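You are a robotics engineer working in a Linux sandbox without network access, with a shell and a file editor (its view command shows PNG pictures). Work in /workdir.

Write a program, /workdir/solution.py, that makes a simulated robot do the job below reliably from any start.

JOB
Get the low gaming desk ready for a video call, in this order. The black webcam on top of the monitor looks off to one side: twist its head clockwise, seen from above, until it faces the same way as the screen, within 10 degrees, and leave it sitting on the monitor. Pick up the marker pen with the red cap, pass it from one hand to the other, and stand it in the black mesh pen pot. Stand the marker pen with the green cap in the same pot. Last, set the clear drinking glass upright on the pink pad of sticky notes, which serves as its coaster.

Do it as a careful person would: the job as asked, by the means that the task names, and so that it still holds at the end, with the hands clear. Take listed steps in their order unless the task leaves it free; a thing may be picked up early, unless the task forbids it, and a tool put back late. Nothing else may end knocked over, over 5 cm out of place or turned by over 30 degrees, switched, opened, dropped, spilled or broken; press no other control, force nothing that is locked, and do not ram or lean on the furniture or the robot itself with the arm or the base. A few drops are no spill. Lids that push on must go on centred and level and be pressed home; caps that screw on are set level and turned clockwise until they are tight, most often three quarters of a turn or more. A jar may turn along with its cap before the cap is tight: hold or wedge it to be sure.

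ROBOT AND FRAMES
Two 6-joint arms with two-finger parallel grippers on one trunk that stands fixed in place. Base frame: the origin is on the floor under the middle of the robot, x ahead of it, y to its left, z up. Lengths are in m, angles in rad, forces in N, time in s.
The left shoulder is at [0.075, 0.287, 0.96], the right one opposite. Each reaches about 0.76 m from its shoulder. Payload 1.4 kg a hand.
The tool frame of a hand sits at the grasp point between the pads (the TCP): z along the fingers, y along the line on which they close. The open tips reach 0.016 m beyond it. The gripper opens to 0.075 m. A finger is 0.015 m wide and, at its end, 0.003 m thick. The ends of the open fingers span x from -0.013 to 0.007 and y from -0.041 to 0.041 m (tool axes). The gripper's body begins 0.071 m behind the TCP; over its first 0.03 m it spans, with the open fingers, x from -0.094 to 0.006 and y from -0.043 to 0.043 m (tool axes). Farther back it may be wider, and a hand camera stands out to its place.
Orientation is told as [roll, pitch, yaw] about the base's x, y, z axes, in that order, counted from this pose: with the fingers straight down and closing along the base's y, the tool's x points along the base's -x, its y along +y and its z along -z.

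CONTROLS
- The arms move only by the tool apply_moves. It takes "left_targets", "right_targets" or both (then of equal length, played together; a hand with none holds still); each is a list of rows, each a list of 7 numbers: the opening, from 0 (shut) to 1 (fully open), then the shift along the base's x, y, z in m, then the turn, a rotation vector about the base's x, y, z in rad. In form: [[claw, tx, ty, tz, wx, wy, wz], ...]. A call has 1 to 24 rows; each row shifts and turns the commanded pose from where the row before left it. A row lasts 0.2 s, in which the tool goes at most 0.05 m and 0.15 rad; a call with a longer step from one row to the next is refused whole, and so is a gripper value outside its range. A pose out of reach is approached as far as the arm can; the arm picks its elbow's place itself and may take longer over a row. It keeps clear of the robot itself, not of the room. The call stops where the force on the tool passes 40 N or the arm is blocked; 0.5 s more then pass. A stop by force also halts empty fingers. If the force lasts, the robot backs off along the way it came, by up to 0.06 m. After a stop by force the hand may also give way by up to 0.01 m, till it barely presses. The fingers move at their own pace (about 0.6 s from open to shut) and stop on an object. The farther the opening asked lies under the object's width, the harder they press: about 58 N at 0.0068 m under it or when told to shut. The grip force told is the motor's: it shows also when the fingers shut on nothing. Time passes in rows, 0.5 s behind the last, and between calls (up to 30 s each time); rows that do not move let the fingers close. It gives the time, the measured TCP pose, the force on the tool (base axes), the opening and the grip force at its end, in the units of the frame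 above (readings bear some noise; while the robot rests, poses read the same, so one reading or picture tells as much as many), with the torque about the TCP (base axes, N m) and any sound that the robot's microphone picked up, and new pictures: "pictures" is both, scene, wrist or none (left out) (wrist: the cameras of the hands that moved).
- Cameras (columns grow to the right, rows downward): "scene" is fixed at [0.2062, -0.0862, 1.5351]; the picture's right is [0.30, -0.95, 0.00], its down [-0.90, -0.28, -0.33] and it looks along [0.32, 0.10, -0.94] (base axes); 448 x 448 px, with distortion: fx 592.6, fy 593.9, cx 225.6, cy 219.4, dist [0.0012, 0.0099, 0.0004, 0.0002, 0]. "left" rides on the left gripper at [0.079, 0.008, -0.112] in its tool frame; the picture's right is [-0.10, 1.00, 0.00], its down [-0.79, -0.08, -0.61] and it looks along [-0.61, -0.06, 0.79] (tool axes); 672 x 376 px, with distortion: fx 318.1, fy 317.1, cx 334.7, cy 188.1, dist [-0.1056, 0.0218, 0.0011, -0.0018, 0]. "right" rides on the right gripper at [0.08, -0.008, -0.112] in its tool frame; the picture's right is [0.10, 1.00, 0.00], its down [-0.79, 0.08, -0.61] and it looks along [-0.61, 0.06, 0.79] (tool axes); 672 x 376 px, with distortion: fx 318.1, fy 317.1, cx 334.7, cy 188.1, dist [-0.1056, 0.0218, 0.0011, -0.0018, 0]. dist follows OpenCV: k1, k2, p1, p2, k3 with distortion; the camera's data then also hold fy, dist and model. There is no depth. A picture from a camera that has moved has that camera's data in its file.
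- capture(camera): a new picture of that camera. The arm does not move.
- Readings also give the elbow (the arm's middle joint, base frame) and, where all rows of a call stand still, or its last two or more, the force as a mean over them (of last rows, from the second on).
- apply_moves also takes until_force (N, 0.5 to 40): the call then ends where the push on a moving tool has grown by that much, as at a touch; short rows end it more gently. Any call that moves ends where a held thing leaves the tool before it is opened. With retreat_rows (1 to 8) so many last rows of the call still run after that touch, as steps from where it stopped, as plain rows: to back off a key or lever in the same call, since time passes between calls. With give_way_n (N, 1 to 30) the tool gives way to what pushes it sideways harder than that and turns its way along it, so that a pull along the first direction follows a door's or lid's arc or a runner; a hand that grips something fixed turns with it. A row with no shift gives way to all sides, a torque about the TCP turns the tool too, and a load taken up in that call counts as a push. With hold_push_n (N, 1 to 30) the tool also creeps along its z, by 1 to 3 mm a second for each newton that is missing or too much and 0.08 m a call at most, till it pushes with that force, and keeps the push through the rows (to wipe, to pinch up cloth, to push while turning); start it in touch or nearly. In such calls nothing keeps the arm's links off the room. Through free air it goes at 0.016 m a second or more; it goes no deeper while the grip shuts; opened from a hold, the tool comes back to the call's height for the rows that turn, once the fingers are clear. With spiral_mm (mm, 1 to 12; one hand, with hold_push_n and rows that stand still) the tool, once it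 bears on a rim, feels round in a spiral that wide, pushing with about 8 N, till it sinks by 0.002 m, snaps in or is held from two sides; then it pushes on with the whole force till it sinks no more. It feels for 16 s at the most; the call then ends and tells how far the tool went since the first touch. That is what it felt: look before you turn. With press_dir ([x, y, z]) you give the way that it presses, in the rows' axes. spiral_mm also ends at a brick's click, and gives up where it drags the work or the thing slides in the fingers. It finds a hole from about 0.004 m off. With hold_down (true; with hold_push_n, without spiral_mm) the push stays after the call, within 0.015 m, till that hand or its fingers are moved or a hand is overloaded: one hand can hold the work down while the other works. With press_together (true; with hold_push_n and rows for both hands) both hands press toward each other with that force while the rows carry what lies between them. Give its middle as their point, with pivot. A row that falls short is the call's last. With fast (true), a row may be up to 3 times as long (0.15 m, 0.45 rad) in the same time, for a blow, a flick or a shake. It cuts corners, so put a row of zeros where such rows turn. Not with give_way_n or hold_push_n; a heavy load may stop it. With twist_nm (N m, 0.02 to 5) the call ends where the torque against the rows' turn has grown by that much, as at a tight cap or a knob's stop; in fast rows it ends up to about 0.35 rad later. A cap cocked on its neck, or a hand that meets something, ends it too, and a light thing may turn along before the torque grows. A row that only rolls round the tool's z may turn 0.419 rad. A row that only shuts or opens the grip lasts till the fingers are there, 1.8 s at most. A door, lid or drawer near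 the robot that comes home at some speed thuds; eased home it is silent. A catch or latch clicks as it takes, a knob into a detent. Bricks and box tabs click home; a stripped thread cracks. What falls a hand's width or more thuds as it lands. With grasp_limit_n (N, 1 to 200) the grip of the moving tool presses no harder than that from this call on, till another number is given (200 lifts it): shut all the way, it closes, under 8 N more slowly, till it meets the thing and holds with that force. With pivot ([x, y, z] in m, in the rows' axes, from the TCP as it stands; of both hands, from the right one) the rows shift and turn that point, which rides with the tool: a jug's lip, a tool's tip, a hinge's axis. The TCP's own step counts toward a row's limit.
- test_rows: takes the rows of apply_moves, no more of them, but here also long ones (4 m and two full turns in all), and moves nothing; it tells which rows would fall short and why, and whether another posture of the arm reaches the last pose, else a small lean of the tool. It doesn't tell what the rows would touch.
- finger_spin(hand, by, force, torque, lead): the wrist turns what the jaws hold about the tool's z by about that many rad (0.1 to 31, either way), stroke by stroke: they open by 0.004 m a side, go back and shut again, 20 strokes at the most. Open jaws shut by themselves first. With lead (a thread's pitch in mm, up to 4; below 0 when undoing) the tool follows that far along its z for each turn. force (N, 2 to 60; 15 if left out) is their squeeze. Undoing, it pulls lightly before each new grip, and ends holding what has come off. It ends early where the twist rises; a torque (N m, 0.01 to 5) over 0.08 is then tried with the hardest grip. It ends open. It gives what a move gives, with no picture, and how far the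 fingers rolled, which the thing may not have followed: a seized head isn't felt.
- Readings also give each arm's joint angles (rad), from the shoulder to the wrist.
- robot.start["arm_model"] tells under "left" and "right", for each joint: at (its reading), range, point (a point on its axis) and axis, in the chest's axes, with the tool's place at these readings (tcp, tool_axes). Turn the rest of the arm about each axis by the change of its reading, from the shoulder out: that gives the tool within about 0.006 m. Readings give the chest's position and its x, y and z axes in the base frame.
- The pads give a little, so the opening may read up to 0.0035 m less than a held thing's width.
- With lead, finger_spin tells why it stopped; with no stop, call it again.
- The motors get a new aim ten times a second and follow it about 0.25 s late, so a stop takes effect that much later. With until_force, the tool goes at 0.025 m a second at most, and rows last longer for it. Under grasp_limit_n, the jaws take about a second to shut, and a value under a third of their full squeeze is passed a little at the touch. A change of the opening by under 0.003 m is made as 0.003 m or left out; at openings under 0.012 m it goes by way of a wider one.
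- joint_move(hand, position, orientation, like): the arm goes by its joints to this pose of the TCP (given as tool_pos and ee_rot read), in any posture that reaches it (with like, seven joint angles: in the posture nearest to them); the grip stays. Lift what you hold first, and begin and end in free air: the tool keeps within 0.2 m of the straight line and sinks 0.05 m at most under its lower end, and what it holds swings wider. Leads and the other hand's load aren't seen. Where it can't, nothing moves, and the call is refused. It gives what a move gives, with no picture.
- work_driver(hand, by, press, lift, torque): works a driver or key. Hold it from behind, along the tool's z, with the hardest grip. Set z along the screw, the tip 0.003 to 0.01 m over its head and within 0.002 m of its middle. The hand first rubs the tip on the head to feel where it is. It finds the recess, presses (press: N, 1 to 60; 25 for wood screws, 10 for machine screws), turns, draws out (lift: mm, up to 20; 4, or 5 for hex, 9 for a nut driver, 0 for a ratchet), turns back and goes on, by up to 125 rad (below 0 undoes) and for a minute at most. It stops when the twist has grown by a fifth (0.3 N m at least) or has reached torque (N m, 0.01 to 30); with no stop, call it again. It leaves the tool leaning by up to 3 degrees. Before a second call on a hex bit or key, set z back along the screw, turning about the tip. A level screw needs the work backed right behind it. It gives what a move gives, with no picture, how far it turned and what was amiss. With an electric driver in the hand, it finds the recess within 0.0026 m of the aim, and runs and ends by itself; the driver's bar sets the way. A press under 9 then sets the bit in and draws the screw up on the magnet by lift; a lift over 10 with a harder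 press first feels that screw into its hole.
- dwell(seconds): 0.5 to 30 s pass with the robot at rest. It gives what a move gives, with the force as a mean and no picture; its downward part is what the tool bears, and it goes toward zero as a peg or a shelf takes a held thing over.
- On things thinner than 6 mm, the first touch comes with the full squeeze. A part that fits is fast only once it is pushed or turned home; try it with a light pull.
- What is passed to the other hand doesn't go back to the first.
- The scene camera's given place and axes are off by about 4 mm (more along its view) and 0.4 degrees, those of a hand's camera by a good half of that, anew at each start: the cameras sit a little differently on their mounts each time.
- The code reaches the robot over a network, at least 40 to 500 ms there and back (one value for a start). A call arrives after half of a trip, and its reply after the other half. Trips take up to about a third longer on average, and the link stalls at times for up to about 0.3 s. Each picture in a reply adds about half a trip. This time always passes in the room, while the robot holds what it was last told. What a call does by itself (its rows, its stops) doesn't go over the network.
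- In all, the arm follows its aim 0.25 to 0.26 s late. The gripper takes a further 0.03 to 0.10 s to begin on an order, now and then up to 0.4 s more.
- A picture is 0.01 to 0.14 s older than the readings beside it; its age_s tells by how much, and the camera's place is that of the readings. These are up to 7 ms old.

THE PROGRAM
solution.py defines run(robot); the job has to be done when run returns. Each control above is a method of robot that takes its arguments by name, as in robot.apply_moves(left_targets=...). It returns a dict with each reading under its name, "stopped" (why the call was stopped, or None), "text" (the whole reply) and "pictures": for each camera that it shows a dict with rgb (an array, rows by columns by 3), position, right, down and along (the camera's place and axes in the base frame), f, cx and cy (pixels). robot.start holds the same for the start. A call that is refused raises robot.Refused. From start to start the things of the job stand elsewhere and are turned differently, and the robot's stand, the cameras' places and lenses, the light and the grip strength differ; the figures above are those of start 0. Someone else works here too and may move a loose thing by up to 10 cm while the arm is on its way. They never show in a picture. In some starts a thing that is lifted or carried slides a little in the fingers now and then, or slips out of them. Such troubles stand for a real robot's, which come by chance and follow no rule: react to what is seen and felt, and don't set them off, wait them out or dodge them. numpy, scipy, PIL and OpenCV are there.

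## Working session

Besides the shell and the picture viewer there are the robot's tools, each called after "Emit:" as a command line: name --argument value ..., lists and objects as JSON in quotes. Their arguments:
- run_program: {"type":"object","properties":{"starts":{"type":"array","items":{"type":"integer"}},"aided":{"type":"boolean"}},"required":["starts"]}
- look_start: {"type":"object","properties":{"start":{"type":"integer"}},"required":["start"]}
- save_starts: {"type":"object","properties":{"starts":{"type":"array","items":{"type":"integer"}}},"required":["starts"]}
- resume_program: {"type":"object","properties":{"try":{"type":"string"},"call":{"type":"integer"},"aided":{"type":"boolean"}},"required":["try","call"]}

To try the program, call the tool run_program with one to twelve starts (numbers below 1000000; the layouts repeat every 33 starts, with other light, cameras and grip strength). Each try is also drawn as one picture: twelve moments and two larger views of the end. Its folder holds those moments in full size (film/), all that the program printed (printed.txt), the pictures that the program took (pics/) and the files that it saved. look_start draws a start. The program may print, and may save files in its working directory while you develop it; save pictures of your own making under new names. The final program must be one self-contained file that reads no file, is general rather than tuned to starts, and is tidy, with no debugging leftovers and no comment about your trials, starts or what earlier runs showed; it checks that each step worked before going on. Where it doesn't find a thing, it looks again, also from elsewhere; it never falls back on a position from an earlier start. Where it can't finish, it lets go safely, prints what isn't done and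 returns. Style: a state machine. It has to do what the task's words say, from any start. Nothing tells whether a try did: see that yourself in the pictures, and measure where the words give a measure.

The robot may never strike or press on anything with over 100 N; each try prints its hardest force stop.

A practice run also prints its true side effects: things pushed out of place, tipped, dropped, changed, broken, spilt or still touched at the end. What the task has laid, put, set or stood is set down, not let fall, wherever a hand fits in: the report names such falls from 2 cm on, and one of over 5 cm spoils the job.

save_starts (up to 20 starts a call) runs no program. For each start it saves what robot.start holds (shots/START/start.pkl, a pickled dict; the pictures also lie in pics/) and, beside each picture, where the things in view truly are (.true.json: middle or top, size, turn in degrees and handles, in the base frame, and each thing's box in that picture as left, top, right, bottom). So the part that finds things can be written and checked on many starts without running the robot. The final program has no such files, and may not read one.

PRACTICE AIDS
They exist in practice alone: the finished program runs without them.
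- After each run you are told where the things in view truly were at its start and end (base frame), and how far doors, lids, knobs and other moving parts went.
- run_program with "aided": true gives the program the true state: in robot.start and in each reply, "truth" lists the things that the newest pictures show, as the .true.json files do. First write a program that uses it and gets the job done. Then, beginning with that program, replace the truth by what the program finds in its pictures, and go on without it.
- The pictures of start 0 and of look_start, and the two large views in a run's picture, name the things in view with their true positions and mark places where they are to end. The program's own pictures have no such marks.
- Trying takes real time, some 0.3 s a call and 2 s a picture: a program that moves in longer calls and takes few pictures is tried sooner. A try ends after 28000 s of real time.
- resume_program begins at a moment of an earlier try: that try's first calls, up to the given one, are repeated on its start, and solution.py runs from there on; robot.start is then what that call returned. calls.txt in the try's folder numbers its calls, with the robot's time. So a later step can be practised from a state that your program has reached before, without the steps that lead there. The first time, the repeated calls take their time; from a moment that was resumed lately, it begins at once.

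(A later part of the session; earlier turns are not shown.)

```bash
cd /workdir/dev; cat src/d_job.py
```

```text
# ---------------------------------------------------------------- the job

# Poses of the left hand, as TCP and attitude; the right hand's are their mirror image about MIDDLE_Y.
MIDDLE_Y = -0.035
SURVEY = [((0.37, 0.08, 0.80), (10, 8, 10)), ((0.40, 0.22, 0.80), (-55, 20, 0)), ((0.35, 0.10, 0.66), (-5, -15, 0)),
          ((0.33, 0.06, 0.57), (15, 30, 0)), ((0.34, 0.22, 0.58), (-45, 20, 0)), ((0.33, 0.15, 0.55), (-90, 15, 0)),
          ((0.37, 0.12, 0.60), (-75, 60, 0))]
WALL_LOOKS = [((0.41, 0.17, 0.87), (-10, 45, 0)), ((0.42, 0.14, 0.93), (-15, 55, 0)), ((0.42, 0.22, 0.93), (5, 55, 0))]
ASIDE, PARKED = ((0.35, 0.22, 0.66), (-30, 20, 0)), ((0.35, 0.25, 0.86), (-10, 10, 0))
DESK_LOOKS = [(0, -5, 0.24), (-45, 15, 0.19), (-90, 15, 0.17)]      # yaw, tilt and distance from the thing

WEBCAM_LEAN = 0.05      # the webcam sits on the monitor leaning back by this much
STEPS = [('turn the webcam', 'find_webcam', None), ('pass the red pen over and stand it in the pot', 'find_pen', red),
         ('stand the green pen in the pot', 'find_pen', green), ('set the glass on the pad', 'find_glass', None)]
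GLASS_OPENING = 0.016
TRIES = 5


def around(place, reach):
    return place[0] - reach, place[0] + reach, place[1] - reach, place[1] + reach


def pen_in_hand(holds, pose):
    """Pens in the base frame, from holds: the pen's middle in tool axes, and its cap's angle from z toward x."""
    angle = holds[..., 3]
    axis = np.stack([np.sin(angle), 0 * angle, np.cos(angle)], -1)
    return np.concatenate([pose[0] + holds[..., :3] @ pose[1].T, axis @ pose[1].T], -1)


def hold_of(pen, pose):
    middle, axis = (pen[:3] - pose[0]) @ pose[1], pen[3:] @ pose[1]
    return np.array([middle[0], 0.0, middle[2], np.arctan2(axis[0], axis[2])])


class Job:
    """The states of the job: each does its part, checks it and tells the state to go on with."""

    def __init__(self, robot):
        self.robot, self.reply = robot, robot.start
        self.left, self.right = Hand('left', self), Hand('right', self)
        self.calibration = Calibration([self.left.arm, self.right.arm])
        self.steps, self.step, self.colour, self.tries = list(STEPS), 'survey the desk', None, 0
        self.pens, self.holder = {}, None

    def next_step(self):
        if not self.steps:
            return 'finish'
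        self.step, state, self.colour = self.steps.pop(0)
        self.tries = 0
        return state

    # ------------------------------------------------------------ getting about and looking

    def other(self, hand):
        return self.right if hand is self.left else self.left

    def mirrored(self, hand, tcp, angles):
        if hand is self.left:
            return np.array(tcp), attitude(*angles)
        return np.array([tcp[0], 2 * MIDDLE_Y - tcp[1], tcp[2]]), attitude(-angles[0], angles[1], -angles[2])

    def way_to(self, hand, goal):
        """Poses that lead to a goal over the things on the desk and round the robot's chest."""
        (tcp, axes), clear, way = hand.pose(), DESK_GUESS + 0.2, []
        if tcp[2] < clear:
            way.append((np.r_[tcp[:2], clear], axes))
        if (tcp[2] > 0.72) != (goal[0][2] > 0.72):
            way.append(self.mirrored(hand, *ASIDE))
        if goal[0][2] < clear:
            way.append((np.r_[goal[0][:2], clear], goal[1]))
        return *way, goal

    def travel(self, hand, goal):
        hand.move(*self.way_to(hand, goal))

    def make_way(self, hand):
        """Takes a hand from over the middle of the desk."""
        aside = self.mirrored(hand, *ASIDE)
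        if abs(hand.pose()[0][1] - MIDDLE_Y) < 0.2:
            self.travel(hand, aside)

    def look_at(self, hand, point, yaw, tilt, distance):
        """A picture of a point of the desk; the yaw is the left hand's."""
        for further, more in grid(np.arange(0, 0.2, 0.02), [0, 10, 20]):
            axes = attitude(yaw if hand is self.left else -yaw, tilt + more)
            tcp = np.r_[point[:2], self.level + 0.1] - axes @ [-0.025, 0, distance + further]
            tcp[0] = np.clip(tcp[0], 0.32 if tcp[2] > 0.6 else 0.28, self.screen[0] - 0.13)
            if hand.can_follow(*self.way_to(hand, (tcp, axes))):
                hand.opening = FULL_OPENING
                self.travel(hand, (tcp, axes))
                break
        return hand.look()

    def seek(self, name, hand, point, find, sure):
        """Looks at a point, and then all over the desk, till `find` is sure of a thing; also tells the pictures."""
        views, row = [], np.mean(self.area[:2]) - 0.02
        for looker, place in ((hand, point), (self.right, (row, MIDDLE_Y - 0.13)), (self.left, (row, MIDDLE_Y + 0.13))):
            self.make_way(self.other(looker))
            for look in DESK_LOOKS:
                views.append(self.look_at(looker, place, *look))
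                if len(views) > 1:
                    thing, rating = find(views[-3:])
                    note('seek', name, thing[:3] * 1000, thing[3:] * 57.3, round(rating, 2))  #dbg
                    if rating > sure:
                        return thing, views[-3:]
        raise Trouble(f'the {name} was not found')

    def pot_in(self, views):
        return find_vessel(rate_pot, views, self.area, self.level + POT_HEIGHT, apart=self.glass)

    def glass_in(self, views):
        return find_vessel(rate_glass, views, self.area, self.level + GLASS_HEIGHT, apart=self.pot)

    # ------------------------------------------------------------ survey

    def survey(self):
        self.left.move((np.array([0.34, 0.26, 0.95]), attitude(0)))
        views = []
        for hand in (self.right, self.left):
            hand.opening = FULL_OPENING
            for place in WALL_LOOKS:
                hand.move(self.mirrored(hand, *place))
                mount = camera_mount(hand.picture())
                if mount is not None:
                    hand.arm.mount = mount
                    break
            hand.opening = 0.003
            for place in SURVEY:
                hand.move(self.mirrored(hand, *place))
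                views.append(hand.picture())
                self.calibration.add(views[-1])
            self.travel(hand, self.mirrored(hand, *PARKED))
        if self.calibration.solve(20, 0.1) > 0.002:
            raise Trouble('the pictures of the survey do not agree')
        self.screen, self.screen_yaw = self.calibration.screen()
        self.area = np.repeat(self.screen[:2], 2) + [-0.29, -0.06, -0.36, 0.25]
        views = [view for index, view in enumerate(views) if index % len(SURVEY) in (2, 4, 5)]
        self.pad, pad_rating = find_pad(views, self.area, DESK_GUESS, 0.008)
        self.pot, pot_rating = find_vessel(rate_pot, views, self.area, self.pad[2] - PAD_HEIGHT + POT_HEIGHT, 0.003)
        if pad_rating < 0.4 or pot_rating < 0.4:
            raise Trouble('the pad and the pot were not found')
        self.level = self.pot[2] - POT_HEIGHT
        self.glass = self.glass_in(views)[0]
        self.pens = {colour: find_pen(views, self.area, self.level, colour)[0] for colour in (red, green)}
        note('survey', self.screen * 1000, self.pad[:3] * 1000, round(pad_rating, 2), self.pot * 1000, round(pot_rating, 2), self.glass * 1000, *[p[:3] * 1000 for p in self.pens.values()])  #dbg
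        return self.next_step()

    # ------------------------------------------------------------ webcam

    def fit_head(self, views, seeds):
        up = unit(UP + WEBCAM_LEAN * heading(self.screen_yaw))
        head, rating = search(lambda guesses: rate(rate_head, views, guesses, up), seeds, [0.003] * 3 + [0.1])
        head[3] = (head[3] - self.screen_yaw + np.pi / 2) % np.pi - np.pi / 2 + self.screen_yaw
        note('head', head[:3] * 1000, np.degrees(head[3] - self.screen_yaw).round(1), round(rating, 2), [round(float(rate_head(v, head[None], up)[0]), 2) for v in views])  #dbg
        return head, rating

    def find_webcam(self):
        left, face, views = self.left, self.screen[0], []
        left.opening = FULL_OPENING
        seeds = grid([face + 0.005], np.arange(-0.15, 0.22, 0.004), np.arange(0.70, 0.78, 0.004), np.radians([-30, 0, 30, 60]))
        for y, z, yaw in ((0.16, 0.85, -25), (0.03, 0.85, 0), (0.1, 0.88, -10), (-0.02, 0.87, -10)):
            self.travel(left, (np.array([max(face - 0.12, 0.41), y, z]), attitude(yaw, 25)))
            views.append(left.look())
            if len(views) > 1:
                self.head, rating = self.fit_head(views, seeds)
                if rating > 0.35:
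                    self.mark('head')  #dbg
                    return 'twist_webcam' if abs(self.head[3] - self.screen_yaw) > np.radians(5) else self.next_step()
        raise Trouble('the webcam was not found')

    def head_grip(self, yaw, tilt, lean, sink=0.0):
        """The hand's pose on the webcam's head when that has this yaw; tilt and lean in degrees."""
        leaning = turn(np.radians(lean) * np.cross(UP, heading(self.screen_yaw)))
        return self.head[:3] + (0.004 - sink) * UP - 0.002 * heading(yaw), leaning @ attitude(np.degrees(yaw) - 90, tilt)

    def twist_webcam(self):
        """Turns the head while pressing it down a little, which keeps its clip seated on the monitor."""
        left = self.left
        for hold in ((40, 2), (44, 0), (46, -3), (47, -6)):
            if left.reaches(*self.head_grip(self.screen_yaw, *hold)):
                break
        pose = self.head_grip(self.head[3], *hold)
        left.opening = 0.065
        left.move(backed(pose, 0.06, 0.04))
        left.look()
        left.move(backed(pose, 0.05), pace=CALM)
        left.look()
        self.head = self.fit_head(self.calibration.views[-4:], self.head[None])[0]
        pose = self.head_grip(self.head[3], *hold)
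        left.creep(pose, 0.05, 2)
        left.settle(pose)
        left.grip(0, 12)
        self.mark('hgrip', 'left', pose)  #dbg
        if abs(left.width - HEAD_DEPTH) < 0.008:
            end = self.screen_yaw - np.copysign(np.radians(2), self.head[3] - self.screen_yaw)
            left.move(*[self.head_grip(yaw, *hold, sink=0.005) for yaw in np.linspace(self.head[3], end, 10)],
                      pace=SLOW, free=False)
            pose = self.head_grip(end, *hold)
        left.grip(FULL_OPENING)
        left.move(backed(pose, 0.02, 0.045), backed(pose, 0.04, 0.09), pace=SLOW)
        return self.again('find_webcam')

    def again(self, state):
        """Goes back to a state that checks the step and, where it has to, does it once more."""
        self.tries += 1
        return state if self.tries <= TRIES else 'give_up'

    # ------------------------------------------------------------ pens

    def in_pot(self, pen):
        return pen[5] ** 2 > 0.5 and norm(pen[:2] - self.pot[:2]) < POT_RADIUS

    def other_pen(self):
        return self.pens[green if self.colour is red else red]

    def find_pen(self):
        def find(views):
            return find_pen(views, self.area, self.level, self.colour)

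        self.pens[self.colour], views = self.seek('pen', self.left, self.pens[self.colour], find, 0.75)
        if self.colour is red:
            pen, rating = find_pen(views, self.area, self.level, green)
            if rating > 0.6:
                self.pens[green] = pen
        return 'pick_pen'

    def pen_grip(self):
        """The left hand's pose on the pen, and its opening: narrow and off to one side where a pen lies next to it."""
        pen, other = self.pens[self.colour], self.other_pen()
        axes = attitude(np.degrees(np.arctan2(pen[4], pen[3])), 25)
        tcp = pen[:3] - 0.005 * pen[3:] + 0.007 * UP
        tcp[2] = max(tcp[2], self.level + 0.019)
        if gap(pen_balls(pen), pen_balls(other)) > 0.015:
            return (tcp, axes), 0.034
        return (tcp + 0.002 * np.sign((pen[:3] - other[:3]) @ axes[:, 1]) * axes[:, 1], axes), 0.024

    def pick_pen(self):
        left, colour, views = self.left, self.colour, []
        self.make_way(self.right)
        pose, left.opening = self.pen_grip()
        self.travel(left, backed(pose, 0.12))
        for distance in (0.07, 0.035):
            left.move(backed(pose, distance), pace=SLOW)
            views.append(left.look())
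            self.pens[colour] = fit_pen(views, self.pens[colour], colour, [0.002, 0.002, 0, 0.02, 0.02, 0])[0]
            note('near', self.pens[colour] * 1000, rate(rate_pen, views[-1:], self.pens[colour], colour).round(2).tolist())  #dbg
            if rate(rate_pen, views[-1:], self.pens[colour], colour)[0] < 0.5:
                raise Trouble('the pen is not where it was seen')
            pose = self.pen_grip()[0]
        left.settle(backed(pose, 0.03), 0.0006)
        left.creep(pose, 0.03, 3)
        self.mark('at', 'left', pose)  #dbg
        left.grip(0, 30)
        self.holder, self.hold = left, hold_of(self.pens[colour], left.pose())
        left.move(backed(pose, 0, 0.04), pace=SLOW)
        self.mark('up', 'left')  #dbg
        self.check_pen_held(left)
        return 'pass_pen'

    def check_pen_held(self, hand):
        if not 0.012 < hand.width < 0.023:
            raise Trouble(f'the pen is not in the {hand.name} hand')

    def fit_hold(self, views):
        """Finds how the pen now sits in the hand that holds it, from pictures taken since that hand last moved."""
        pose = self.holder.pose()
        slides, twists = grid(np.arange(-0.03, 0.031, 0.005), np.arange(-0.6, 0.61, 0.1)).T
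        angles = self.hold[3] + twists
        along = np.c_[np.sin(angles), 0 * angles, np.cos(angles)]
        slides = slides + self.hold[:3] @ [np.sin(self.hold[3]), 0, np.cos(self.hold[3])]
        seeds = np.c_[slides[:, None] * along + [0, 0, 0.003], angles]
        hold, rating = search(lambda holds: rate(rate_pen, views, pen_in_hand(holds, pose), self.colour),
                              np.r_[seeds, self.hold[None]], [0.003, 0.002, 0.003, 0.05])
        note('hold', self.hold * [1e3, 1e3, 1e3, 57.3], '->', hold * [1e3, 1e3, 1e3, 57.3], [round(float(rate_pen(v, pen_in_hand(hold[None], pose), self.colour)[0]), 2) for v in views])  #dbg
        if rating < 0.35:
            raise Trouble('the pen was not seen in the hand')
        self.hold = hold

    def taking_pose(self):
        """The right hand's pose on the raised end of the pen that the left hand holds."""
        pose = self.left.pose()
        pen = pen_in_hand(self.hold, pose)
        axis = pen[3:] * np.sign(pen[5])
        along = max(PEN_LENGTH / 2 - 0.02, (pose[0] - pen[:3]) @ axis + 0.04)
        return pen[:3] + along * axis, attitude(np.degrees(np.arctan2(-axis[1], -axis[0])), np.degrees(np.arccos(axis[2])) + 15)

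    def pass_pen(self):
        left, right = self.left, self.right
        tilt = 135 + np.degrees(self.hold[3]) % 180 - 180
        left.move((np.array([max(self.screen[0] - 0.17, 0.345), 0.02, self.level + 0.235]), attitude(-90, tilt)), pace=CALM)
        self.check_pen_held(left)
        views, pose = [left.look()], self.taking_pose()
        right.opening = 0.04
        self.travel(right, (pose[0] + [-0.03, -0.09, 0.03], attitude(52, 32)))
        views.append(right.look())
        right.move(backed(pose, 0.07, 0.02))
        views.append(right.look())
        self.fit_hold(views)
        pose = self.taking_pose()
        right.creep(pose, 0.05, 2)
        right.settle(pose, 0.0015, 2)
        self.mark('take', 'right', pose)  #dbg
        right.grip(0, 30)
        self.check_pen_held(right)
        self.holder, self.hold = right, hold_of(pen_in_hand(self.hold, left.pose()), right.pose())
        left.grip(0.05)
        left.move(backed(left.pose(), 0.05), pace=CALM)
        self.mark('taken', 'right')  #dbg
        self.check_pen_held(right)
        return 'stand_pen'

    def standing_pose(self, yaw, lean, ahead, aside):
        """The right hand's pose, and the pen's, with the pen's foot on the pot's floor and its top leaning back."""
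        forward = heading(np.radians(yaw))
        axes = attitude(yaw, lean + (np.degrees(self.hold[3]) + 90) % 180 - 90)
        pen = pen_in_hand(self.hold * [1, 0, 1, 1], (np.zeros(3), axes))
        foot = self.pot + ahead * forward + aside * np.cross(UP, forward) - (POT_DEPTH - 0.002) * UP
        tcp = foot + PEN_LENGTH / 2 * np.sign(pen[5]) * pen[3:] - pen[:3]
        return (tcp, axes), np.r_[tcp + pen[:3], pen[3:]]

    def plan_standing(self):
        """The way to stand the pen that leaves the most room, and leans it away from the glass and the pad."""
        things = np.r_[vessel_balls(self.pot), vessel_balls(self.glass), pen_balls(self.other_pen())]

        def merit(way):
            pose, pen = self.standing_pose(*way)
            top = self.pot[:2] - 0.06 * heading(np.radians(way[0]))[:2]
            room = gap(np.r_[pen_balls(pen), hand_balls(*pose, 0.028)], things)
            return min(room, 0.008) + 0.04 * min(norm(top - self.pad[:2]), norm(top - self.glass[:2])) + 1e-4 * way[1]

        ways = grid(np.arange(-30, 61, 15), [11, 17], np.arange(-0.012, 0.021, 0.004), np.arange(-0.024, 0.025, 0.003))
        for way in sorted(ways, key=merit, reverse=True)[:400]:
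            (tcp, axes), pen = self.standing_pose(*way)
            poses = [backed(self.standing_pose(way[0], 0, way[2] - 0.02, way[3])[0], 0, 0.145)]
            poses += [(tcp + height * pen[3:] / pen[5], axes) for height in (0.12, 0.1, 0.07, 0.035, 0.012, 0.0)]
            if self.right.can_follow(*poses):
                note('way', way * [1, 1, 1e3, 1e3], 'room', round(1e3 * gap(np.r_[pen_balls(pen), hand_balls(tcp, axes, 0.028)], things), 1))  #dbg
                return poses
        raise Trouble('the pot is out of reach')

    def stand_pen(self):
        left, right = self.left, self.right
        self.look_at(left, self.pot + [0, 0.03, 0], -90, 35, 0.28)
        right.move(self.plan_standing()[0], pace=CALM)
        self.check_pen_held(right)
        views = [left.look(), right.look()]
        self.fit_hold(views)
        pot, rating = self.pot_in(views[:1])
        note('pot', pot * 1000, round(rating, 2))  #dbg
        if rating < 0.3:
            raise Trouble('the pot was not seen')
        if norm(pot - self.pot) > 0.01:
            self.pot = pot
            return self.again('stand_pen')
        poses = self.plan_standing()
        right.move(*poses[1:3], pace=CALM)
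        right.settle(poses[2], 0.0015)
        for index, pose in enumerate(poses[3:]):
            right.move(pose, pace=CALM, free=index == 0)
        self.mark('in', 'right', pose)  #dbg
        right.grip(0.028)
        self.holder = None
        right.move(backed(pose, 0.015, 0.03), backed(pose, 0.015, 0.08), pace=CALM)
        return 'check_pen'

    def check_pen(self):
        views = [self.look_at(self.right, self.pot, 0, 5, 0.17), self.left.look()]
        pot, rating = self.pot_in(views)
        self.pens[self.colour], pen_rating = find_potted_pen(views, pot, self.colour)
        note('check', pot * 1000, round(rating, 2), self.pens[self.colour] * 1000, round(pen_rating, 2), round(cap_rating(views, self.pens[self.colour], self.colour), 2))  #dbg
        self.mark('checked', 'right')  #dbg
        if rating < 0.3 or pen_rating < 0.4 or cap_rating(views, self.pens[self.colour], self.colour) < 0.5:
            raise Trouble('the pen was not seen in the pot')
        self.pot = pot
        return self.next_step()

    # ------------------------------------------------------------ glass

    def find_glass(self):
        self.pad = self.seek('pad', self.right, self.pad, lambda views: find_pad(views, self.area, self.level), 0.5)[0]
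        self.glass = self.seek('glass', self.right, self.glass, self.glass_in, 0.4)[0]
        return 'pick_glass'

    def glass_grip(self, hand, rim, yaw, tilt, depth):
        """The pose that pinches the glass's wall on the hand's own side, the TCP so deep under the rim."""
        side, forward = 1 if hand is self.left else -1, heading(np.radians(yaw))
        return (rim[:3] + side * (GLASS_RADIUS - 0.0015) * np.cross(UP, forward) - 0.004 * forward - depth * UP,
                turn(-side * GLASS_TAPER * forward) @ attitude(yaw, tilt))

    def glass_grips(self, hand, rim, ways):
        """Those of the ways to pinch the glass at a place that a hand reaches, the best first."""
        things = np.vstack([vessel_balls(self.pot), *map(pen_balls, self.pens.values())])
        rooms = np.array([gap(hand_balls(*self.glass_grip(hand, rim, *way), GLASS_OPENING), things) for way in ways])
        merits = np.minimum(rooms, 0.015) - 5e-5 * np.abs(ways[:, 0]) - 1e-4 * np.abs(ways[:, 1] - 30) + 2 * ways[:, 2]
        return (ways[index] for index in np.argsort(-merits)
                if rooms[index] > 0 and hand.reaches(*self.glass_grip(hand, rim, *ways[index]), 0.012))

    def carry_poses(self, hand, start, taking, goal, setting):
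        """The poses of a carry, from taking the glass to setting it down: over the pens, unless it is a short one."""
        first, last = self.glass_grip(hand, start, *taking), self.glass_grip(hand, goal, *setting)
        top = self.level + 0.24 if norm(goal - start) > 0.07 else last[0][2] + 0.015
        return first, (np.r_[first[0][:2], top], first[1]), (np.r_[last[0][:2], top], last[1]), last

    def plan_carry(self, hand, start, goal):
        """The ways in which a hand takes the glass at one place and sets it at another; None if it can't."""
        yaws = np.arange(-45, 46, 15)
        for taking in self.glass_grips(hand, start, grid(yaws, [20, 25, 30, 35, 40], [0.007, 0.001])):
            pose = self.glass_grip(hand, start, *taking)
            if hand.can_follow(*self.way_to(hand, backed(pose, 0.04, 0.06)), backed(pose, 0.04), pose, margin=0.012):
                for setting in self.glass_grips(hand, goal, grid(yaws, taking[1:2], taking[2:])):
                    poses = self.carry_poses(hand, start, taking, goal, setting)
                    if hand.can_follow(backed(pose, 0, 0.12), *poses, margin=0.012):
                        return hand, taking, goal, setting
        return None

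    def plan_glass(self):
        """Straight to the pad where a hand reaches both places, else first to a free place nearer the right hand."""
        on_pad = np.r_[self.pad[:2], self.level + PAD_HEIGHT + GLASS_HEIGHT]
        plan = self.plan_carry(self.right, self.glass + [0.002, 0.002, 0], on_pad) or self.plan_carry(self.left, self.glass, on_pad)
        if not plan:
            x = max(min(self.glass[0], self.pot[0], self.pad[0]) - 0.005, self.glass[0] - 0.015)
            y = max(self.pot[1] + 0.092, self.glass[1] - 0.15)
            if norm(self.glass[:2] - [x, y]) > 0.004 and y < self.glass[1] + 0.004:
                plan = self.plan_carry(self.left, self.glass, np.array([x, y, self.level + GLASS_HEIGHT]))
        plan = plan or self.plan_carry(self.right, self.glass, on_pad)
        if not plan:
            raise Trouble('the glass cannot be brought to the pad')
        return plan

    def pick_glass(self):
        self.make_way(self.left)
        self.make_way(self.right)
        hand, self.taking, self.goal, self.setting = self.plan_glass()
        note('plan', hand.name, self.taking, self.goal * 1000, self.setting)  #dbg
        pose = self.glass_grip(hand, self.glass, *self.taking)
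        hand.opening = GLASS_OPENING
        self.travel(hand, backed(pose, 0.04, 0.06))
        hand.move(backed(pose, 0.04), pace=CALM)
        view = hand.look()
        glass, rating = find_vessel(rate_glass, [view], around(self.glass, 0.012), self.glass[2])
        note('near', glass * 1000, round(rating, 2))  #dbg
        if rating < 0.3:
            raise Trouble('the glass is not where it was seen')
        self.glass = glass
        pose = self.glass_grip(hand, self.glass, *self.taking)
        hand.creep(pose, 0.04, 3)
        hand.settle(pose, 0.0015, 2)
        self.mark('gat', hand.name, pose)  #dbg
        hand.grip(0, 30)
        self.mark('ggrip', hand.name, pose)  #dbg
        self.holder = hand
        hand.move(backed(pose, 0, 0.015), pace=SLOW)
        self.mark('gup', hand.name, backed(pose, 0, 0.015))  #dbg
        return 'set_glass'

    def set_glass(self):
        hand = self.holder
        *way, pose = self.carry_poses(hand, self.glass, self.taking, self.goal, self.setting)[1:]
        hand.move(*way, backed(pose, 0, 0.015), pace=CALM)
        self.mark('ghover', hand.name, backed(pose, 0, 0.015))  #dbg
        self.robot.tag = 'gobs'; self.look_at(self.other(hand), self.goal + [0, 0.17 if hand is self.right else -0.17, 0], -20, -5, 0.25); self.robot.tag = ''  #dbg
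        hand.settle(backed(pose, 0, 0.006), 0.0015)
        self.mark('glow', hand.name, backed(pose, 0, 0.006))  #dbg
        hand.move(backed(pose, 0, -0.006), pace=SLOW, free=False)
        self.mark('gdown', hand.name, pose)  #dbg
        hand.grip(GLASS_OPENING)
        self.mark('gopen', hand.name, pose)  #dbg
        self.holder, self.glass = None, self.goal
        hand.move(backed(pose, 0.015, 0.03), backed(pose, 0.02, 0.08), pace=CALM)
        self.mark('gout', hand.name)  #dbg
        return 'check_glass' if norm(self.goal[:2] - self.pad[:2]) < 0.01 else self.again('find_glass')

    def check_glass(self):
        def find(views):
            return find_vessel(rate_glass, views, around(self.pad, 0.05), self.level + PAD_HEIGHT + GLASS_HEIGHT, apart=self.pot)

        self.glass, views = self.seek('glass', self.right, self.pad, find, 0.4)
        pad, rating = find_pad(views, self.area, self.level)
        note('pad', pad[:3] * 1000, round(rating, 2))  #dbg
        if norm(self.glass[:2] - pad[:2]) > 0.012:
            raise Trouble('the glass does not stand on the middle of the pad')
        return self.next_step()

    # ------------------------------------------------------------ ending

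    def finish(self):
        for hand in (self.left, self.right):
            self.travel(hand, self.mirrored(hand, *ASIDE))
        print('The job is done.')
        return None

    def give_up(self):
        print('Not done:', self.step)
        return None


def run(robot):
    job, state = Job(robot), 'survey'
    while state:
        note('==', state, 'call', len(LOG))  #dbg
        try:
            state = getattr(job, state)()
        except (Trouble, robot.Refused) as trouble:
            print(f'{state}: {trouble}')
            note('TROUBLE', trouble); job.mark('trouble', 'left'); job.mark('trouble', 'right'); job.mark('trouble', 'left', None, 'scene')  #dbg
            state = 'give_up'
```

```bash
cd /workdir/dev; cat src/b_find.py; cat harness.py; cat lib.py; cat w.py; cat why.py; cat off2.py; ls; ls ../runs
```

```text
# ---------------------------------------------------------------- what the pictures show

def ramp(values, low, high):
    return np.clip((values - low) / (high - low), 0, 1)


def shares(rgb):
    """The shares of red, green and blue in each pixel."""
    rgb = cv2.GaussianBlur(rgb, (0, 0), 0.6) + 0.015
    return np.moveaxis(rgb / rgb.sum(2, keepdims=True), 2, 0)


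def red(rgb):
    r, g, b = shares(rgb)
    return ramp(r - np.maximum(g, b), 0.12, 0.3) * ramp(np.abs(g - b), 0.11, 0.06)


def green(rgb):
    r, g, b = shares(rgb)
    return ramp(g - np.maximum(r, b), 0.05, 0.16) * ramp(b - r, 0.16, 0.1)


def pink(rgb):
    r, g, b = shares(rgb)
    return ramp(r - g, 0.03, 0.06) * ramp(r - g, 0.22, 0.17) * ramp(b - g, -0.005, 0.012) \
        * ramp(r - b, -0.01, 0.01) * ramp(rgb.mean(2), 0.12, 0.25)


def white(rgb):
    return ramp(np.ptp(shares(rgb), axis=0), 0.16, 0.09) * ramp(rgb.mean(2), 0.08, 0.25)


def brightness(rgb):
    return np.log(cv2.GaussianBlur(rgb.mean(2), (0, 0), 0.7) + 0.03)


def edges(rgb):
    """The direction of each edge as a vector at twice its angle, of length near 1 where it is clear."""
    level = cv2.GaussianBlur(np.sqrt(rgb + 0.01), (0, 0), 0.7)
    du, dv = (cv2.Sobel(level, cv2.CV_32F, *order, scale=1 / 8) for order in ((1, 0), (0, 1)))
    uu, uv, vv = (cv2.GaussianBlur(product.mean(2), (0, 0), 0.7) for product in (du * du, du * dv, dv * dv))
    size = np.sqrt(uu + vv + 1e-9)
    return np.dstack([vv - uu, -2 * uv]) / (size * (size + 0.012))[..., None]


def colour_at(view, kind, points):
    return view.sample(view.map(kind), view.project(points))


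def edge_at(view, points, tangents):
    """From -1 to 1: whether the picture has an edge that runs along the tangent at each point."""
    pixels = view.project(points)
    du, dv = np.moveaxis(unit(view.project(points + 0.001 * tangents) - pixels), -1, 0)
    seen = view.sample(view.map(edges), pixels)
    return seen[..., 0] * (du * du - dv * dv) + seen[..., 1] * 2 * du * dv


# ---------------------------------------------------------------- shapes of the things
# Each function rates an array of guesses against one picture: 0 for no likeness, near 1 at best.

PAD_SIDE, PAD_HEIGHT = 0.076, 0.010
POT_RADIUS, POT_HEIGHT, POT_DEPTH = 0.040, 0.098, 0.091
GLASS_RADIUS, GLASS_HEIGHT, GLASS_TAPER = 0.039, 0.092, 0.05
PEN_LENGTH, PEN_RADIUS, CAP_LENGTH, PLUG_LENGTH = 0.135, 0.0087, 0.046, 0.006
HEAD_LENGTH, HEAD_HEIGHT, HEAD_DEPTH = 0.093, 0.033, 0.0245


def rate_pad(view, guesses):
    """Guesses: the middle of the pad's top, and its yaw."""
    normals = heading(guesses[:, 3, None] + np.repeat(np.arange(4), 12) * np.pi / 2)
    tangents = np.cross(UP, normals)
    border = guesses[:, None, :3] + PAD_SIDE / 2 * (normals + np.tile(np.linspace(-0.9, 0.9, 12), 4)[:, None] * tangents)
    facing = np.sum((view.place - border) * normals, -1) > 0
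    outline = border - PAD_HEIGHT * facing[..., None] * UP
    inside = np.mean([colour_at(view, pink, border - depth * normals) for depth in (0.002, 0.008, 0.02)], 0)
    outside = colour_at(view, pink, outline + 0.002 * normals)
    return np.mean(inside * (0.6 + 0.4 * edge_at(view, border, tangents)) - 0.5 * outside, 1)


def upward(guesses):
    """A vessel's axis: upright, unless the guesses tell its lean along x and y after the middle of its rim."""
    lean = guesses[..., 3:] if guesses.shape[-1] > 3 else 0 * guesses[..., :2]
    return unit(np.concatenate([lean, np.ones_like(lean[..., :1])], -1))


def rate_rim(view, guesses, radii, count=72):
    """Guesses: the middle of a rim, whose edges have these radii."""
    up = upward(guesses)[:, None]
    normals = unit(np.cross(heading(np.arange(count) * 2 * np.pi / count), up))
    middle, tangents = guesses[:, None, :3] - 0.001 * up, np.cross(up, normals)
    return np.mean([edge_at(view, middle + radius * normals, tangents).mean(1) for radius in radii], 0)


def rate_sides(view, guesses, radius, height, taper):
    """Guesses: the middle of the rim of a vessel, whose sides are rated."""
    up, depths = upward(guesses)[:, None], np.linspace(0.05, 0.95, 16)[:, None] * height
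    line, radii = guesses[:, None, :3] - depths * up, radius - taper * depths
    above = np.sum((view.place - line) * up, -1, keepdims=True)
    sight = view.place - line - above * up
    share = np.clip((radii + taper * above) / norm(sight)[..., None], -1, 1)
    normals = [share * unit(sight) + sign * np.sqrt(1 - share ** 2) * np.cross(up, unit(sight)) for sign in (-1, 1)]
    return np.mean([edge_at(view, line + radii * normal, up + taper * normal).mean(1) for normal in normals], 0)


def rate_pot(view, guesses):
    return 0.8 * rate_rim(view, guesses, [POT_RADIUS - 0.0025, POT_RADIUS + 0.0005]) \
        + 0.2 * rate_sides(view, guesses, POT_RADIUS, POT_HEIGHT, 0.0)


def rate_glass(view, guesses):
    return 0.65 * rate_rim(view, guesses, [GLASS_RADIUS - 0.002, GLASS_RADIUS]) \
        + 0.35 * rate_sides(view, guesses, GLASS_RADIUS, GLASS_HEIGHT, GLASS_TAPER)


def rate_pen(view, guesses, colour):
    """Guesses: the pen's middle, and the direction toward its cap."""
    along = np.linspace(-PEN_LENGTH / 2 + 0.002, PEN_LENGTH / 2 - 0.002, 44)
    cap = ramp(along, PEN_LENGTH / 2 - CAP_LENGTH, PEN_LENGTH / 2 - CAP_LENGTH + 0.001)
    barrel = (1 - cap) * (along > PLUG_LENGTH - PEN_LENGTH / 2)
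    axis = unit(guesses[:, None, 3:])
    line = guesses[:, None, :3] + along[:, None] * axis
    side = PEN_RADIUS * unit(np.cross(axis, view.place - line))
    front = np.cross(side, axis)
    skin = [line + 0.8 * front + sign * 0.6 * side for sign in (-1, 1)]
    coloured, pale = (np.mean([colour_at(view, kind, points) for points in skin], 0) for kind in (colour, white))
    spill = np.mean([colour_at(view, colour, line + sign * 1.3 * side) for sign in (-1, 1)], 0)
    outline = np.mean([edge_at(view, line + sign * side, axis) for sign in (-1, 1)], 0)
    return np.mean((1 - barrel) * (coloured - 0.5 * spill) + barrel * (0.4 * pale - coloured) + 0.6 * outline, 1)


def head_outline():
    """Points round the face of the webcam's head, and their normals, as (along, up)."""
    straight, radius = (HEAD_LENGTH - HEAD_HEIGHT) / 2, HEAD_HEIGHT / 2
    angles = np.r_[np.linspace(-1.5, 1.5, 16), [np.pi / 2] * 16]
    normals = np.c_[np.cos(angles), np.sin(angles)]
    points = np.c_[straight * np.r_[np.ones(16), np.linspace(0.95, -0.95, 16)], np.zeros(32)] + radius * normals
    return np.r_[points, -points], np.r_[normals, -normals]


def rate_head(view, guesses, up):
    """Guesses: the middle of the webcam's head, and the yaw of the way to its back."""
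    along = unit(np.cross(up, heading(guesses[:, 3])))
    back, face = np.cross(along, up)[:, None], np.stack([along, np.broadcast_to(up, along.shape)], 1)
    points, normals = (part @ face for part in head_outline())
    points = points + guesses[:, None, :3]
    total = 0
    for sign in (-1, 1):
        rim = points + sign * HEAD_DEPTH / 2 * back
        sight = unit(view.place - rim)
        sees_face, sees_side = sign * np.sum(sight * back, -1), np.sum(sight * normals, -1)
        outward = unit(normals * np.abs(sees_face)[..., None] + sign * back * np.abs(sees_side)[..., None])
        step = 0.005 * norm(view.place - rim)[..., None] * outward
        outer, inner = view.project(rim + step), view.project(rim - step)
        seen = (view.sample(view.clear, outer) > 0.99) & (view.sample(view.clear, inner) > 0.99)
        contrast = view.sample(view.map(brightness), outer) - view.sample(view.map(brightness), inner)
        total += np.mean(np.tanh(1.5 * contrast) * seen * (sees_face * sees_side < 0), 1)
    return total


# ---------------------------------------------------------------- fitting shapes to pictures

def grid(*ranges):
    return np.stack(np.meshgrid(*ranges, indexing='ij'), -1).reshape(-1, len(ranges))


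def rate(shape, views, guesses, *details):
    guesses = np.atleast_2d(guesses)
    return np.concatenate([np.mean([shape(view, guesses[i:i + 2000], *details) for view in views], 0)
                           for i in range(0, len(guesses), 2000)])


def climb(score, start, spread, rounds=14):
    """The best guess near a start, by drawing ever closer round the best ones; and its score."""
    draws, spread = np.random.default_rng(0), np.asarray(spread, float)
    middle, shape = np.array(start, float), np.eye(len(spread))
    for _ in range(rounds):
        steps = draws.standard_normal((40, len(spread))) @ np.linalg.cholesky(shape).T
        steps = np.r_[steps, -steps]
        best = steps[np.argsort(-score(middle + steps * spread))[:12]]
        middle += best.mean(0) * spread
        shape = 0.4 * shape + 0.6 * best.T @ best / len(best) + 1e-9 * np.eye(len(spread))
    return middle, score(middle[None])[0]


def peaks(seeds, values, spacing, count):
    """The best few of the seeds that lie apart."""
    order, best = np.argsort(-values), []
    while len(order) and len(best) < count:
        best.append(seeds[order[0]])
        order = order[np.any(np.abs(seeds[order] - best[-1]) > spacing, 1)]
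    return np.array(best)


def search(score, seeds, spread, tries=4):
    """The best of the climbs from a few good seeds; and its score."""
    starts = peaks(seeds, score(seeds), 2.5 * np.asarray(spread), tries)
    return max((climb(score, start, spread) for start in starts), key=lambda fit: fit[1])


def best_rating(shape, views, guess, *details):
    """The mean rating of a guess in the two pictures that show it best."""
    return np.mean(sorted(shape(view, guess[None], *details)[0] for view in views)[-2:])


def find_pad(views, area, level, free=0.0):
    """The pad within an area (x from, x to, y from, y to), its height free by so much; and its rating."""
    seeds = grid(np.arange(*area[:2], 0.012), np.arange(*area[2:], 0.012), [level + PAD_HEIGHT], [-0.5, 0, 0.5])
    pad = search(lambda guesses: rate(rate_pad, views, guesses), seeds, [0.006, 0.006, free, 0.2], 2)[0]
    return pad, best_rating(rate_pad, views, pad)


def find_vessel(shape, views, area, height, free=0.0, apart=None):
    """The middle of the pot's or the glass's rim within an area, and not at the place `apart`; and its rating."""
    seeds = grid(np.arange(*area[:2], 0.003), np.arange(*area[2:], 0.003), height + np.unique([-free, free]))
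    if apart is not None:
        seeds = seeds[norm(seeds[:, :2] - apart[:2]) > 0.06]
    seeds = seeds[np.argsort(-rate(rate_rim, views, seeds, [GLASS_RADIUS], 24))[:300]]
    rim = search(lambda guesses: rate(shape, views, guesses), seeds, [0.002, 0.002, free])[0]
    return rim, best_rating(shape, views, rim)


def fit_pen(views, seeds, colour, spread, tries=1):
    pen = search(lambda guesses: rate(rate_pen, views, guesses, colour), np.atleast_2d(seeds), spread, tries)[0]
    return np.r_[pen[:3], unit(pen[3:])], best_rating(rate_pen, views, pen, colour)


def find_pen(views, area, level, colour):
    """A pen that lies or leans anywhere within an area of the desk; and its rating."""
    spots = grid(np.arange(*area[:2], 0.007), np.arange(*area[2:], 0.007), level + np.arange(PEN_RADIUS, 0.125, 0.007))
    around = 0.004 * np.r_[np.eye(3), -np.eye(3)]
    spots = peaks(spots, np.mean([colour_at(view, colour, spots[:, None] + around) for view in views], (0, 2)), 0.008, 16)
    which, yaws, slopes, ends = grid(np.arange(len(spots)), np.arange(0, 2 * np.pi, 0.15), np.radians(np.arange(-60, 61, 12)),
                                     [CAP_LENGTH - PEN_LENGTH, PEN_LENGTH - PLUG_LENGTH]).T
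    axes = heading(yaws) * np.cos(slopes)[:, None] + np.outer(np.sin(slopes), UP)
    seeds = np.c_[spots[which.astype(int)] + ends[:, None] / 2 * axes, axes]
    seeds = seeds[seeds[:, 2] - np.abs(seeds[:, 5]) * PEN_LENGTH / 2 > level - 0.005]
    return fit_pen(views, seeds, colour, [0.006] * 3 + [0.1] * 3, 12)


def find_potted_pen(views, pot, colour):
    """A pen that stands in the pot; and its rating."""
    def pens(guesses):
        foot, top = (pot + np.c_[part, np.zeros(len(part))] for part in np.hsplit(guesses, 2))
        axes = unit(top - foot + POT_DEPTH * UP)
        return np.c_[foot - (POT_DEPTH - 0.003) * UP + PEN_LENGTH / 2 * axes, axes]

    def score(guesses):
        outside = np.maximum(norm(guesses.reshape(-1, 2, 2)) - POT_RADIUS + PEN_RADIUS, 0).sum(1)
        return rate(rate_pen, views, pens(guesses), colour) - 30 * outside

    pen = pens(search(score, grid(*[np.linspace(-0.028, 0.028, 8)] * 4), [0.004] * 4)[0][None])[0]
    return pen, best_rating(rate_pen, views, pen, colour)


def cap_rating(views, pen, colour):
    """How much of a pen's cap has this colour, in the picture that shows it best."""
    cap = pen[:3] + np.linspace(PEN_LENGTH / 2 - 0.03, PEN_LENGTH / 2, 12)[:, None] * pen[3:]
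    return max(colour_at(view, colour, cap).mean() for view in views)


# ================================================================ development harness
import pickle, traceback, time
np.set_printoptions(precision=1, suppress=True, linewidth=170)
LOG = []
NOTES = []
def note(*a):
    NOTES.append(' '.join(str(x) for x in a))
class Spy:
    def __init__(s, robot):
        s._r = robot; s.start = robot.start; s.Refused = robot.Refused; s.tag = ''
        LOG.append(('start', 'start', {}, robot.start))
    def __getattr__(s, name):
        f = getattr(s._r, name)
        def call(**kw):
            r = f(**kw); LOG.append((s.tag, name, kw, r)); return r
        return call
def truth():
    th = {}
    for _, _, _, r in LOG:
        pens = []
        for t in r.get('truth', None) or []:
            if t['name'] == 'marker pen': pens.append(t)
            else: th[t['name']] = t
        if len(pens) == 2: th['pens'] = pens
    return th
main = run
def run(robot):
    spy = Spy(robot)
    try:
        main(spy)
    except Exception:
        print(traceback.format_exc()[-700:])
    finally:
        pickle.dump(LOG, open('log.pkl', 'wb')); open('notes.txt', 'w').write('\n'.join(NOTES) + '\n')
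import sys,glob,pickle,time,os
for f in sorted(glob.glob('/workdir/dev/src/[a-c]_*.py')): exec(compile(open(f).read(),f,'exec'))
np.set_printoptions(precision=1,suppress=True,linewidth=170)
def truths(log):
    th={}
    for _,r in log:
        for t in r.get('truth',[]) or []:
            n=t['name']
            if n=='marker pen': continue
            th.setdefault(n,t)
    return th
def load005(d,use=None):
    log=pickle.load(open(d+'/log.pkl','rb')); st=log[0][1]
    arms={h:Arm(h,st) for h in('left','right')}; V={}
    for tag,r in log[1:]:
        for c in r.get('pictures',{}):
            if c!='scene':
                V[tag]=View(arms[c],r)
                if tag in('web_far','calR'):
                    m=camera_mount(V[tag]); arms[c].mount=m if m is not None else np.zeros(3)
    cal=Calibration(list(arms.values()))
    for tag,v in V.items():
        v.update()
        cal.add(v)
    gap=cal.solve(20,0.1)
    for v in V.values(): v.update()
    return V,arms,cal,truths(log),gap
def loadrun(d,skip=()):
    log=pickle.load(open(d+'/log.pkl','rb')); st=log[0][3]
    arms={h:Arm(h,st) for h in('left','right')}; V={}; last=st; th={}
    for tag,name,kw,r in log:
        for t in r.get('truth') or []: th.setdefault(t['name'],t)
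        if name=='capture':
            c=kw['camera']; V[tag]=View(arms[c],{**last,**r})
            if tag[1]=='0':
                m=camera_mount(V[tag]); 
                if m is None: print('no mount',tag)
                else: arms[c].mount=m
                V[tag].update()
        elif 'left_width' in r: last=r
    return V,arms,th
def evaluate(V,th):
    G=np.array(th['tumbler']['centre']);P=np.array(th['pen pot']['centre'])+[0,0,0.049];W=np.array(th['webcam head']['centre']);N=np.array(th['sticky notes']['centre'])+[0,0,.005]
    low=[v for t,v in V.items() if t[1] in'356']; high=[v for t,v in V.items() if t[1] in'01']
    f,s=search(lambda q:rate(rate_head,high,q,unit([0.05,0,1])),grid(*[W[i]+np.arange(-.016,.017,.004) for i in range(3)],[0.7]),[.003]*3+[.1],2)
    o=['head',(f[:3]-W)*1000,np.degrees(f[3]).round(1),round(s,2)]
    f,s=search(lambda q:rate(rate_pot,low,q),grid(*[P[i]+np.arange(-.018,.019,.003) for i in range(3)]),[.002]*3,2); o+=['pot',(f-P)*1000,round(s,2)]
    f,s=climb(lambda q:rate(rate_pad,low,q),np.r_[N,0],[.008]*3+[.1],20); o+=['pad',(f[:3]-N)*1000,round(s,2)]
    c=G+[-.012,0,.055]; f,s=climb(lambda q:rate(rate_pen,low,q,red),np.r_[c,-np.pi/2,0],[.005]*3+[.05,.03],20); o+=['pen',(f[:3]-c)*1000,np.degrees(f[3:]),round(s,2)]
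    print('   ',*o)
def replay(d,tags=None):
    """calibrated views of a run: list of (index, tag, view, reply, truth)"""
    import fnmatch
    if not d.startswith('/'): d=glob.glob('/workdir/runs/'+d)[0]
    log=pickle.load(open(d+'/log.pkl','rb')); st=log[0][3]
    arms={h:Arm(h,st) for h in('left','right')}; cal=Calibration(list(arms.values())); last=st; out=[]; got=set()
    for i,(tag,name,kw,r) in enumerate(log):
        if name=='capture' and kw['camera']!='scene':
            c=kw['camera']; v=View(arms[c],{**last,**r})
            if c not in got and v.width>0.07:
                m=camera_mount(v)
                if m is not None: arms[c].mount=m; got.add(c)
                continue
            if len(cal.views)<14 or tags is None or any(fnmatch.fnmatch(tag,t) for t in tags):
                cal.add(v); out.append((i,tag,v,last,r.get('truth')))
                if len(cal.views)==14: cal.solve(20,0.1)
        elif 'left_width' in r: last=r
    cal.solve(8,0.012)
    for o in out: o[2].update()
    return out,arms,cal
def draw(im,view,pts,col=(0,255,255),sc=1,off=(0,0)):
    for p in view.project(np.asarray(pts)): cv2.circle(im,tuple(np.round((p-off+0.5)*sc-0.5).astype(int).tolist()),1,col,-1)
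import sys,cv2,numpy as np,pickle,glob,fnmatch
sys.path.insert(0,'/workdir/dev')
from mont import mont
def pics(pattern,tags):
    for d in sorted(sum([glob.glob('/workdir/runs/'+p) for p in pattern.split(',')],[])):
        log=pickle.load(open(d+'/log.pkl','rb'))
        for i,(tag,name,kw,r) in enumerate(log):
            if any(fnmatch.fnmatch(tag,t) or t==str(i) for t in tags):
                for c,p in (r.get('pictures') or {}).items():
                    yield d.split('/')[-1],f'{i} {tag}',c,p
if __name__=='__main__':
    out,cols,sc,g,pattern,tags=sys.argv[1],int(sys.argv[2]),float(sys.argv[3]),float(sys.argv[4]),sys.argv[5],sys.argv[6].split(',')
    crop=[int(v) for v in sys.argv[7].split(',')] if len(sys.argv)>7 else None
    ims=[]
    for d,tag,c,p in pics(pattern,tags):
        im=p['rgb'][:,:,::-1]
        if crop: im=im[crop[1]:crop[3],crop[0]:crop[2]]
        im=(255*(im/255.)**g).astype(np.uint8)
        im=cv2.resize(im,None,fx=sc,fy=sc,interpolation=cv2.INTER_CUBIC if sc>1 else cv2.INTER_AREA)
        cv2.putText(im,d[9:]+': '+tag,(5,15),0,0.45,(0,255,255),1); ims.append(im)
    cv2.imwrite(out,mont(ims,cols))
import pickle,sys,glob
for d in sorted(glob.glob('/workdir/runs/'+sys.argv[1])):
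    log=pickle.load(open(d+'/log.pkl','rb'))
    for i,(tag,name,kw,r) in enumerate(log):
        for k,v in r.items():
            if 'out of reach' in k or (k=='stopped' and v) or ('fall short' in k and len(sys.argv)>2): print(d[14:],i,name,k[:10],v[:110],*[r.get(h+'_tool_pos') for h in('left','right') if h+'_targets' in kw])
exec(open('lib.py').read()); exec(open('src/d_job.py').read())
import json
def note(*a): N.append(a)
def body(arm,q):
    tcp,R,P,_=arm.chain(q); pts=np.linspace(P[2],P[3],30)
    d=np.min(np.hypot(np.maximum(pts[:,0]-0.1585,0),np.maximum(np.maximum(0.82-pts[:,2],pts[:,2]-0.863),0)))-0.0495
    c=tcp+R@[.08,0,-.112]
    return min(d, c[0]-0.175 if 0.76<c[2]<0.92 else 1)
class Fake:
    def __init__(s,st): s.start=st; s.n=0
    def test_rows(s,**kw):
        (k,rows),=kw.items(); h=getattr(s.job,k[:-8]); a=Arm(h.name,s.start); a.low[2]=0; q=h.command; p,R=a.chain(q)[:2]; s.n+=1
        for r in rows:
            for _ in range(3):
                p=p+np.array(r[1:4])/3; R=turn(np.array(r[4:])/3)@R; q,e=a.solve(p,R,q)
                if e>0.002 or body(a,q)<0: return {'text':'would fall short'}
        return {'text':'ok'}
def put(j,h,pose):
    q=h.arm.solve(*pose,h.arm.rest)[0]; j.reply=dict(j.reply); j.reply[h.name+'_joint angles']=np.insert(q,2,0).tolist(); h.command=q
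def layouts():
    L={}
    for s in range(33):
        th={}
        for f in glob.glob(f'/workdir/shots/{s}/pics/*.true.json'):
            for t in json.load(open(f))['things']: th.setdefault(t['name'],t['centre'])
        if all(k in th for k in('tumbler','pen pot','sticky notes')): L.setdefault(tuple(th['tumbler'][:2]+th['pen pot'][:2]),(s,th))
    return sorted(L.values(),key=lambda v:v[1]['tumbler'])
def make(s,th,rng,k=1):
    f=Fake(pickle.load(open(f'/workdir/shots/{s}/start.pkl','rb'))); j=f.job=Job(f)
    for h in(j.left,j.right):
        e=rng.standard_normal(9)*Calibration.ARM_SPREAD*k; h.arm.offsets,h.arm.shift=e[:6],e[6:]; put(j,h,j.mirrored(h,*ASIDE))
    j.level=0.308; j.glass=np.r_[th['tumbler'][:2],0.4]; j.pot=np.r_[th['pen pot'][:2],0.406]; j.pad=np.r_[th['sticky notes'][:2],0.318,0]; j.screen=np.array([j.glass[0]+0.19,0,0.5])
    j.pens={red:np.r_[j.pot+[-0.012,0,-0.03],-0.45,0,0.89],green:np.r_[j.pot+[-0.008,0.018,-0.03],-0.42,0.05,0.9]}
    return j
if __name__=='__main__':
  rng=np.random.default_rng(1)
  for s,th in layouts():
    for rep in range(4 if th['tumbler'][0]>0.4 else 1):
        N=[]; j=make(s,th,rng,0.7); o=[s,th['tumbler'][:2]]; t=time.time()
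        try:
            for _ in range(3):
                h,a,g,b=j.plan_glass(); o+=[h.name[0],a*[1,1,1e3],b[0],(g-j.glass)[:2]*1000]
                if norm(g[:2]-j.pad[:2])<0.01: break
                j.glass=g+np.r_[rng.standard_normal(2)*0.0015,0]
        except Trouble as e: o+=['FAIL']
        j=make(s,th,rng,0.7); j.hold=np.array([0.013,0,0.046,np.radians(-165)]); put(j,j.right,(np.array([max(j.glass[0]+0.02,0.345),-0.025,0.573]),attitude(90,60)))
        tp=j.right.pose(); o+=['side',round(1e3*body(j.right.arm,j.right.arm.solve(tp[0]+[-0.03,-0.09,0.03],attitude(52,32),j.right.arm.rest)[0]))]
        for c in(red,green):
            j.colour=c; keep=j.pens[green]
            if c is red: j.pens[green]=np.r_[j.glass+[0.012,0,0.009],0,-1,0]
            try: j.plan_standing(); o+=[N[-1][1],N[-1][3]]
            except Trouble: o+=['FAIL']
        print(*o,round(time.time()-t))
a.png
b.png
ba.pkl
ba.py
ba2.py
ba3.py
baS.pkl
base.py
build.sh
dbg.py
e1.py
e2.py
fing.py
g010.pkl
harness.py
kin.py
lag.py
lag2.py
lib.py
m.py
mont.py
off.py
off2.py
r4.py
r5.py
r6.py
r7.py
r8.py
reach1.py
reach2.py
reach3.py
scene0.png
scene1.png
scene2.png
src
summ.py
t1.py
t10.py
t2.py
t3.py
t4.py
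t5.py
t6.py
t7.py
t8.py
t9.py
v.py
v005.pkl
v007.pkl
w.py
why.py
x1.py
x2.py
x3.py
x4.py
002_start1
004_start0
005_start13
005_start2
005_start20
005_start22
005_start27
005_start4
005_start5
005_start8
006_start2
006_start4
007_start13
007_start2
007_start22
007_start5
008_start2
008_start22
009_start2
009_start22
010_start22
011_start2
011_start22
012_start22
013_start2
013_start7
014_start2
014_start7
```

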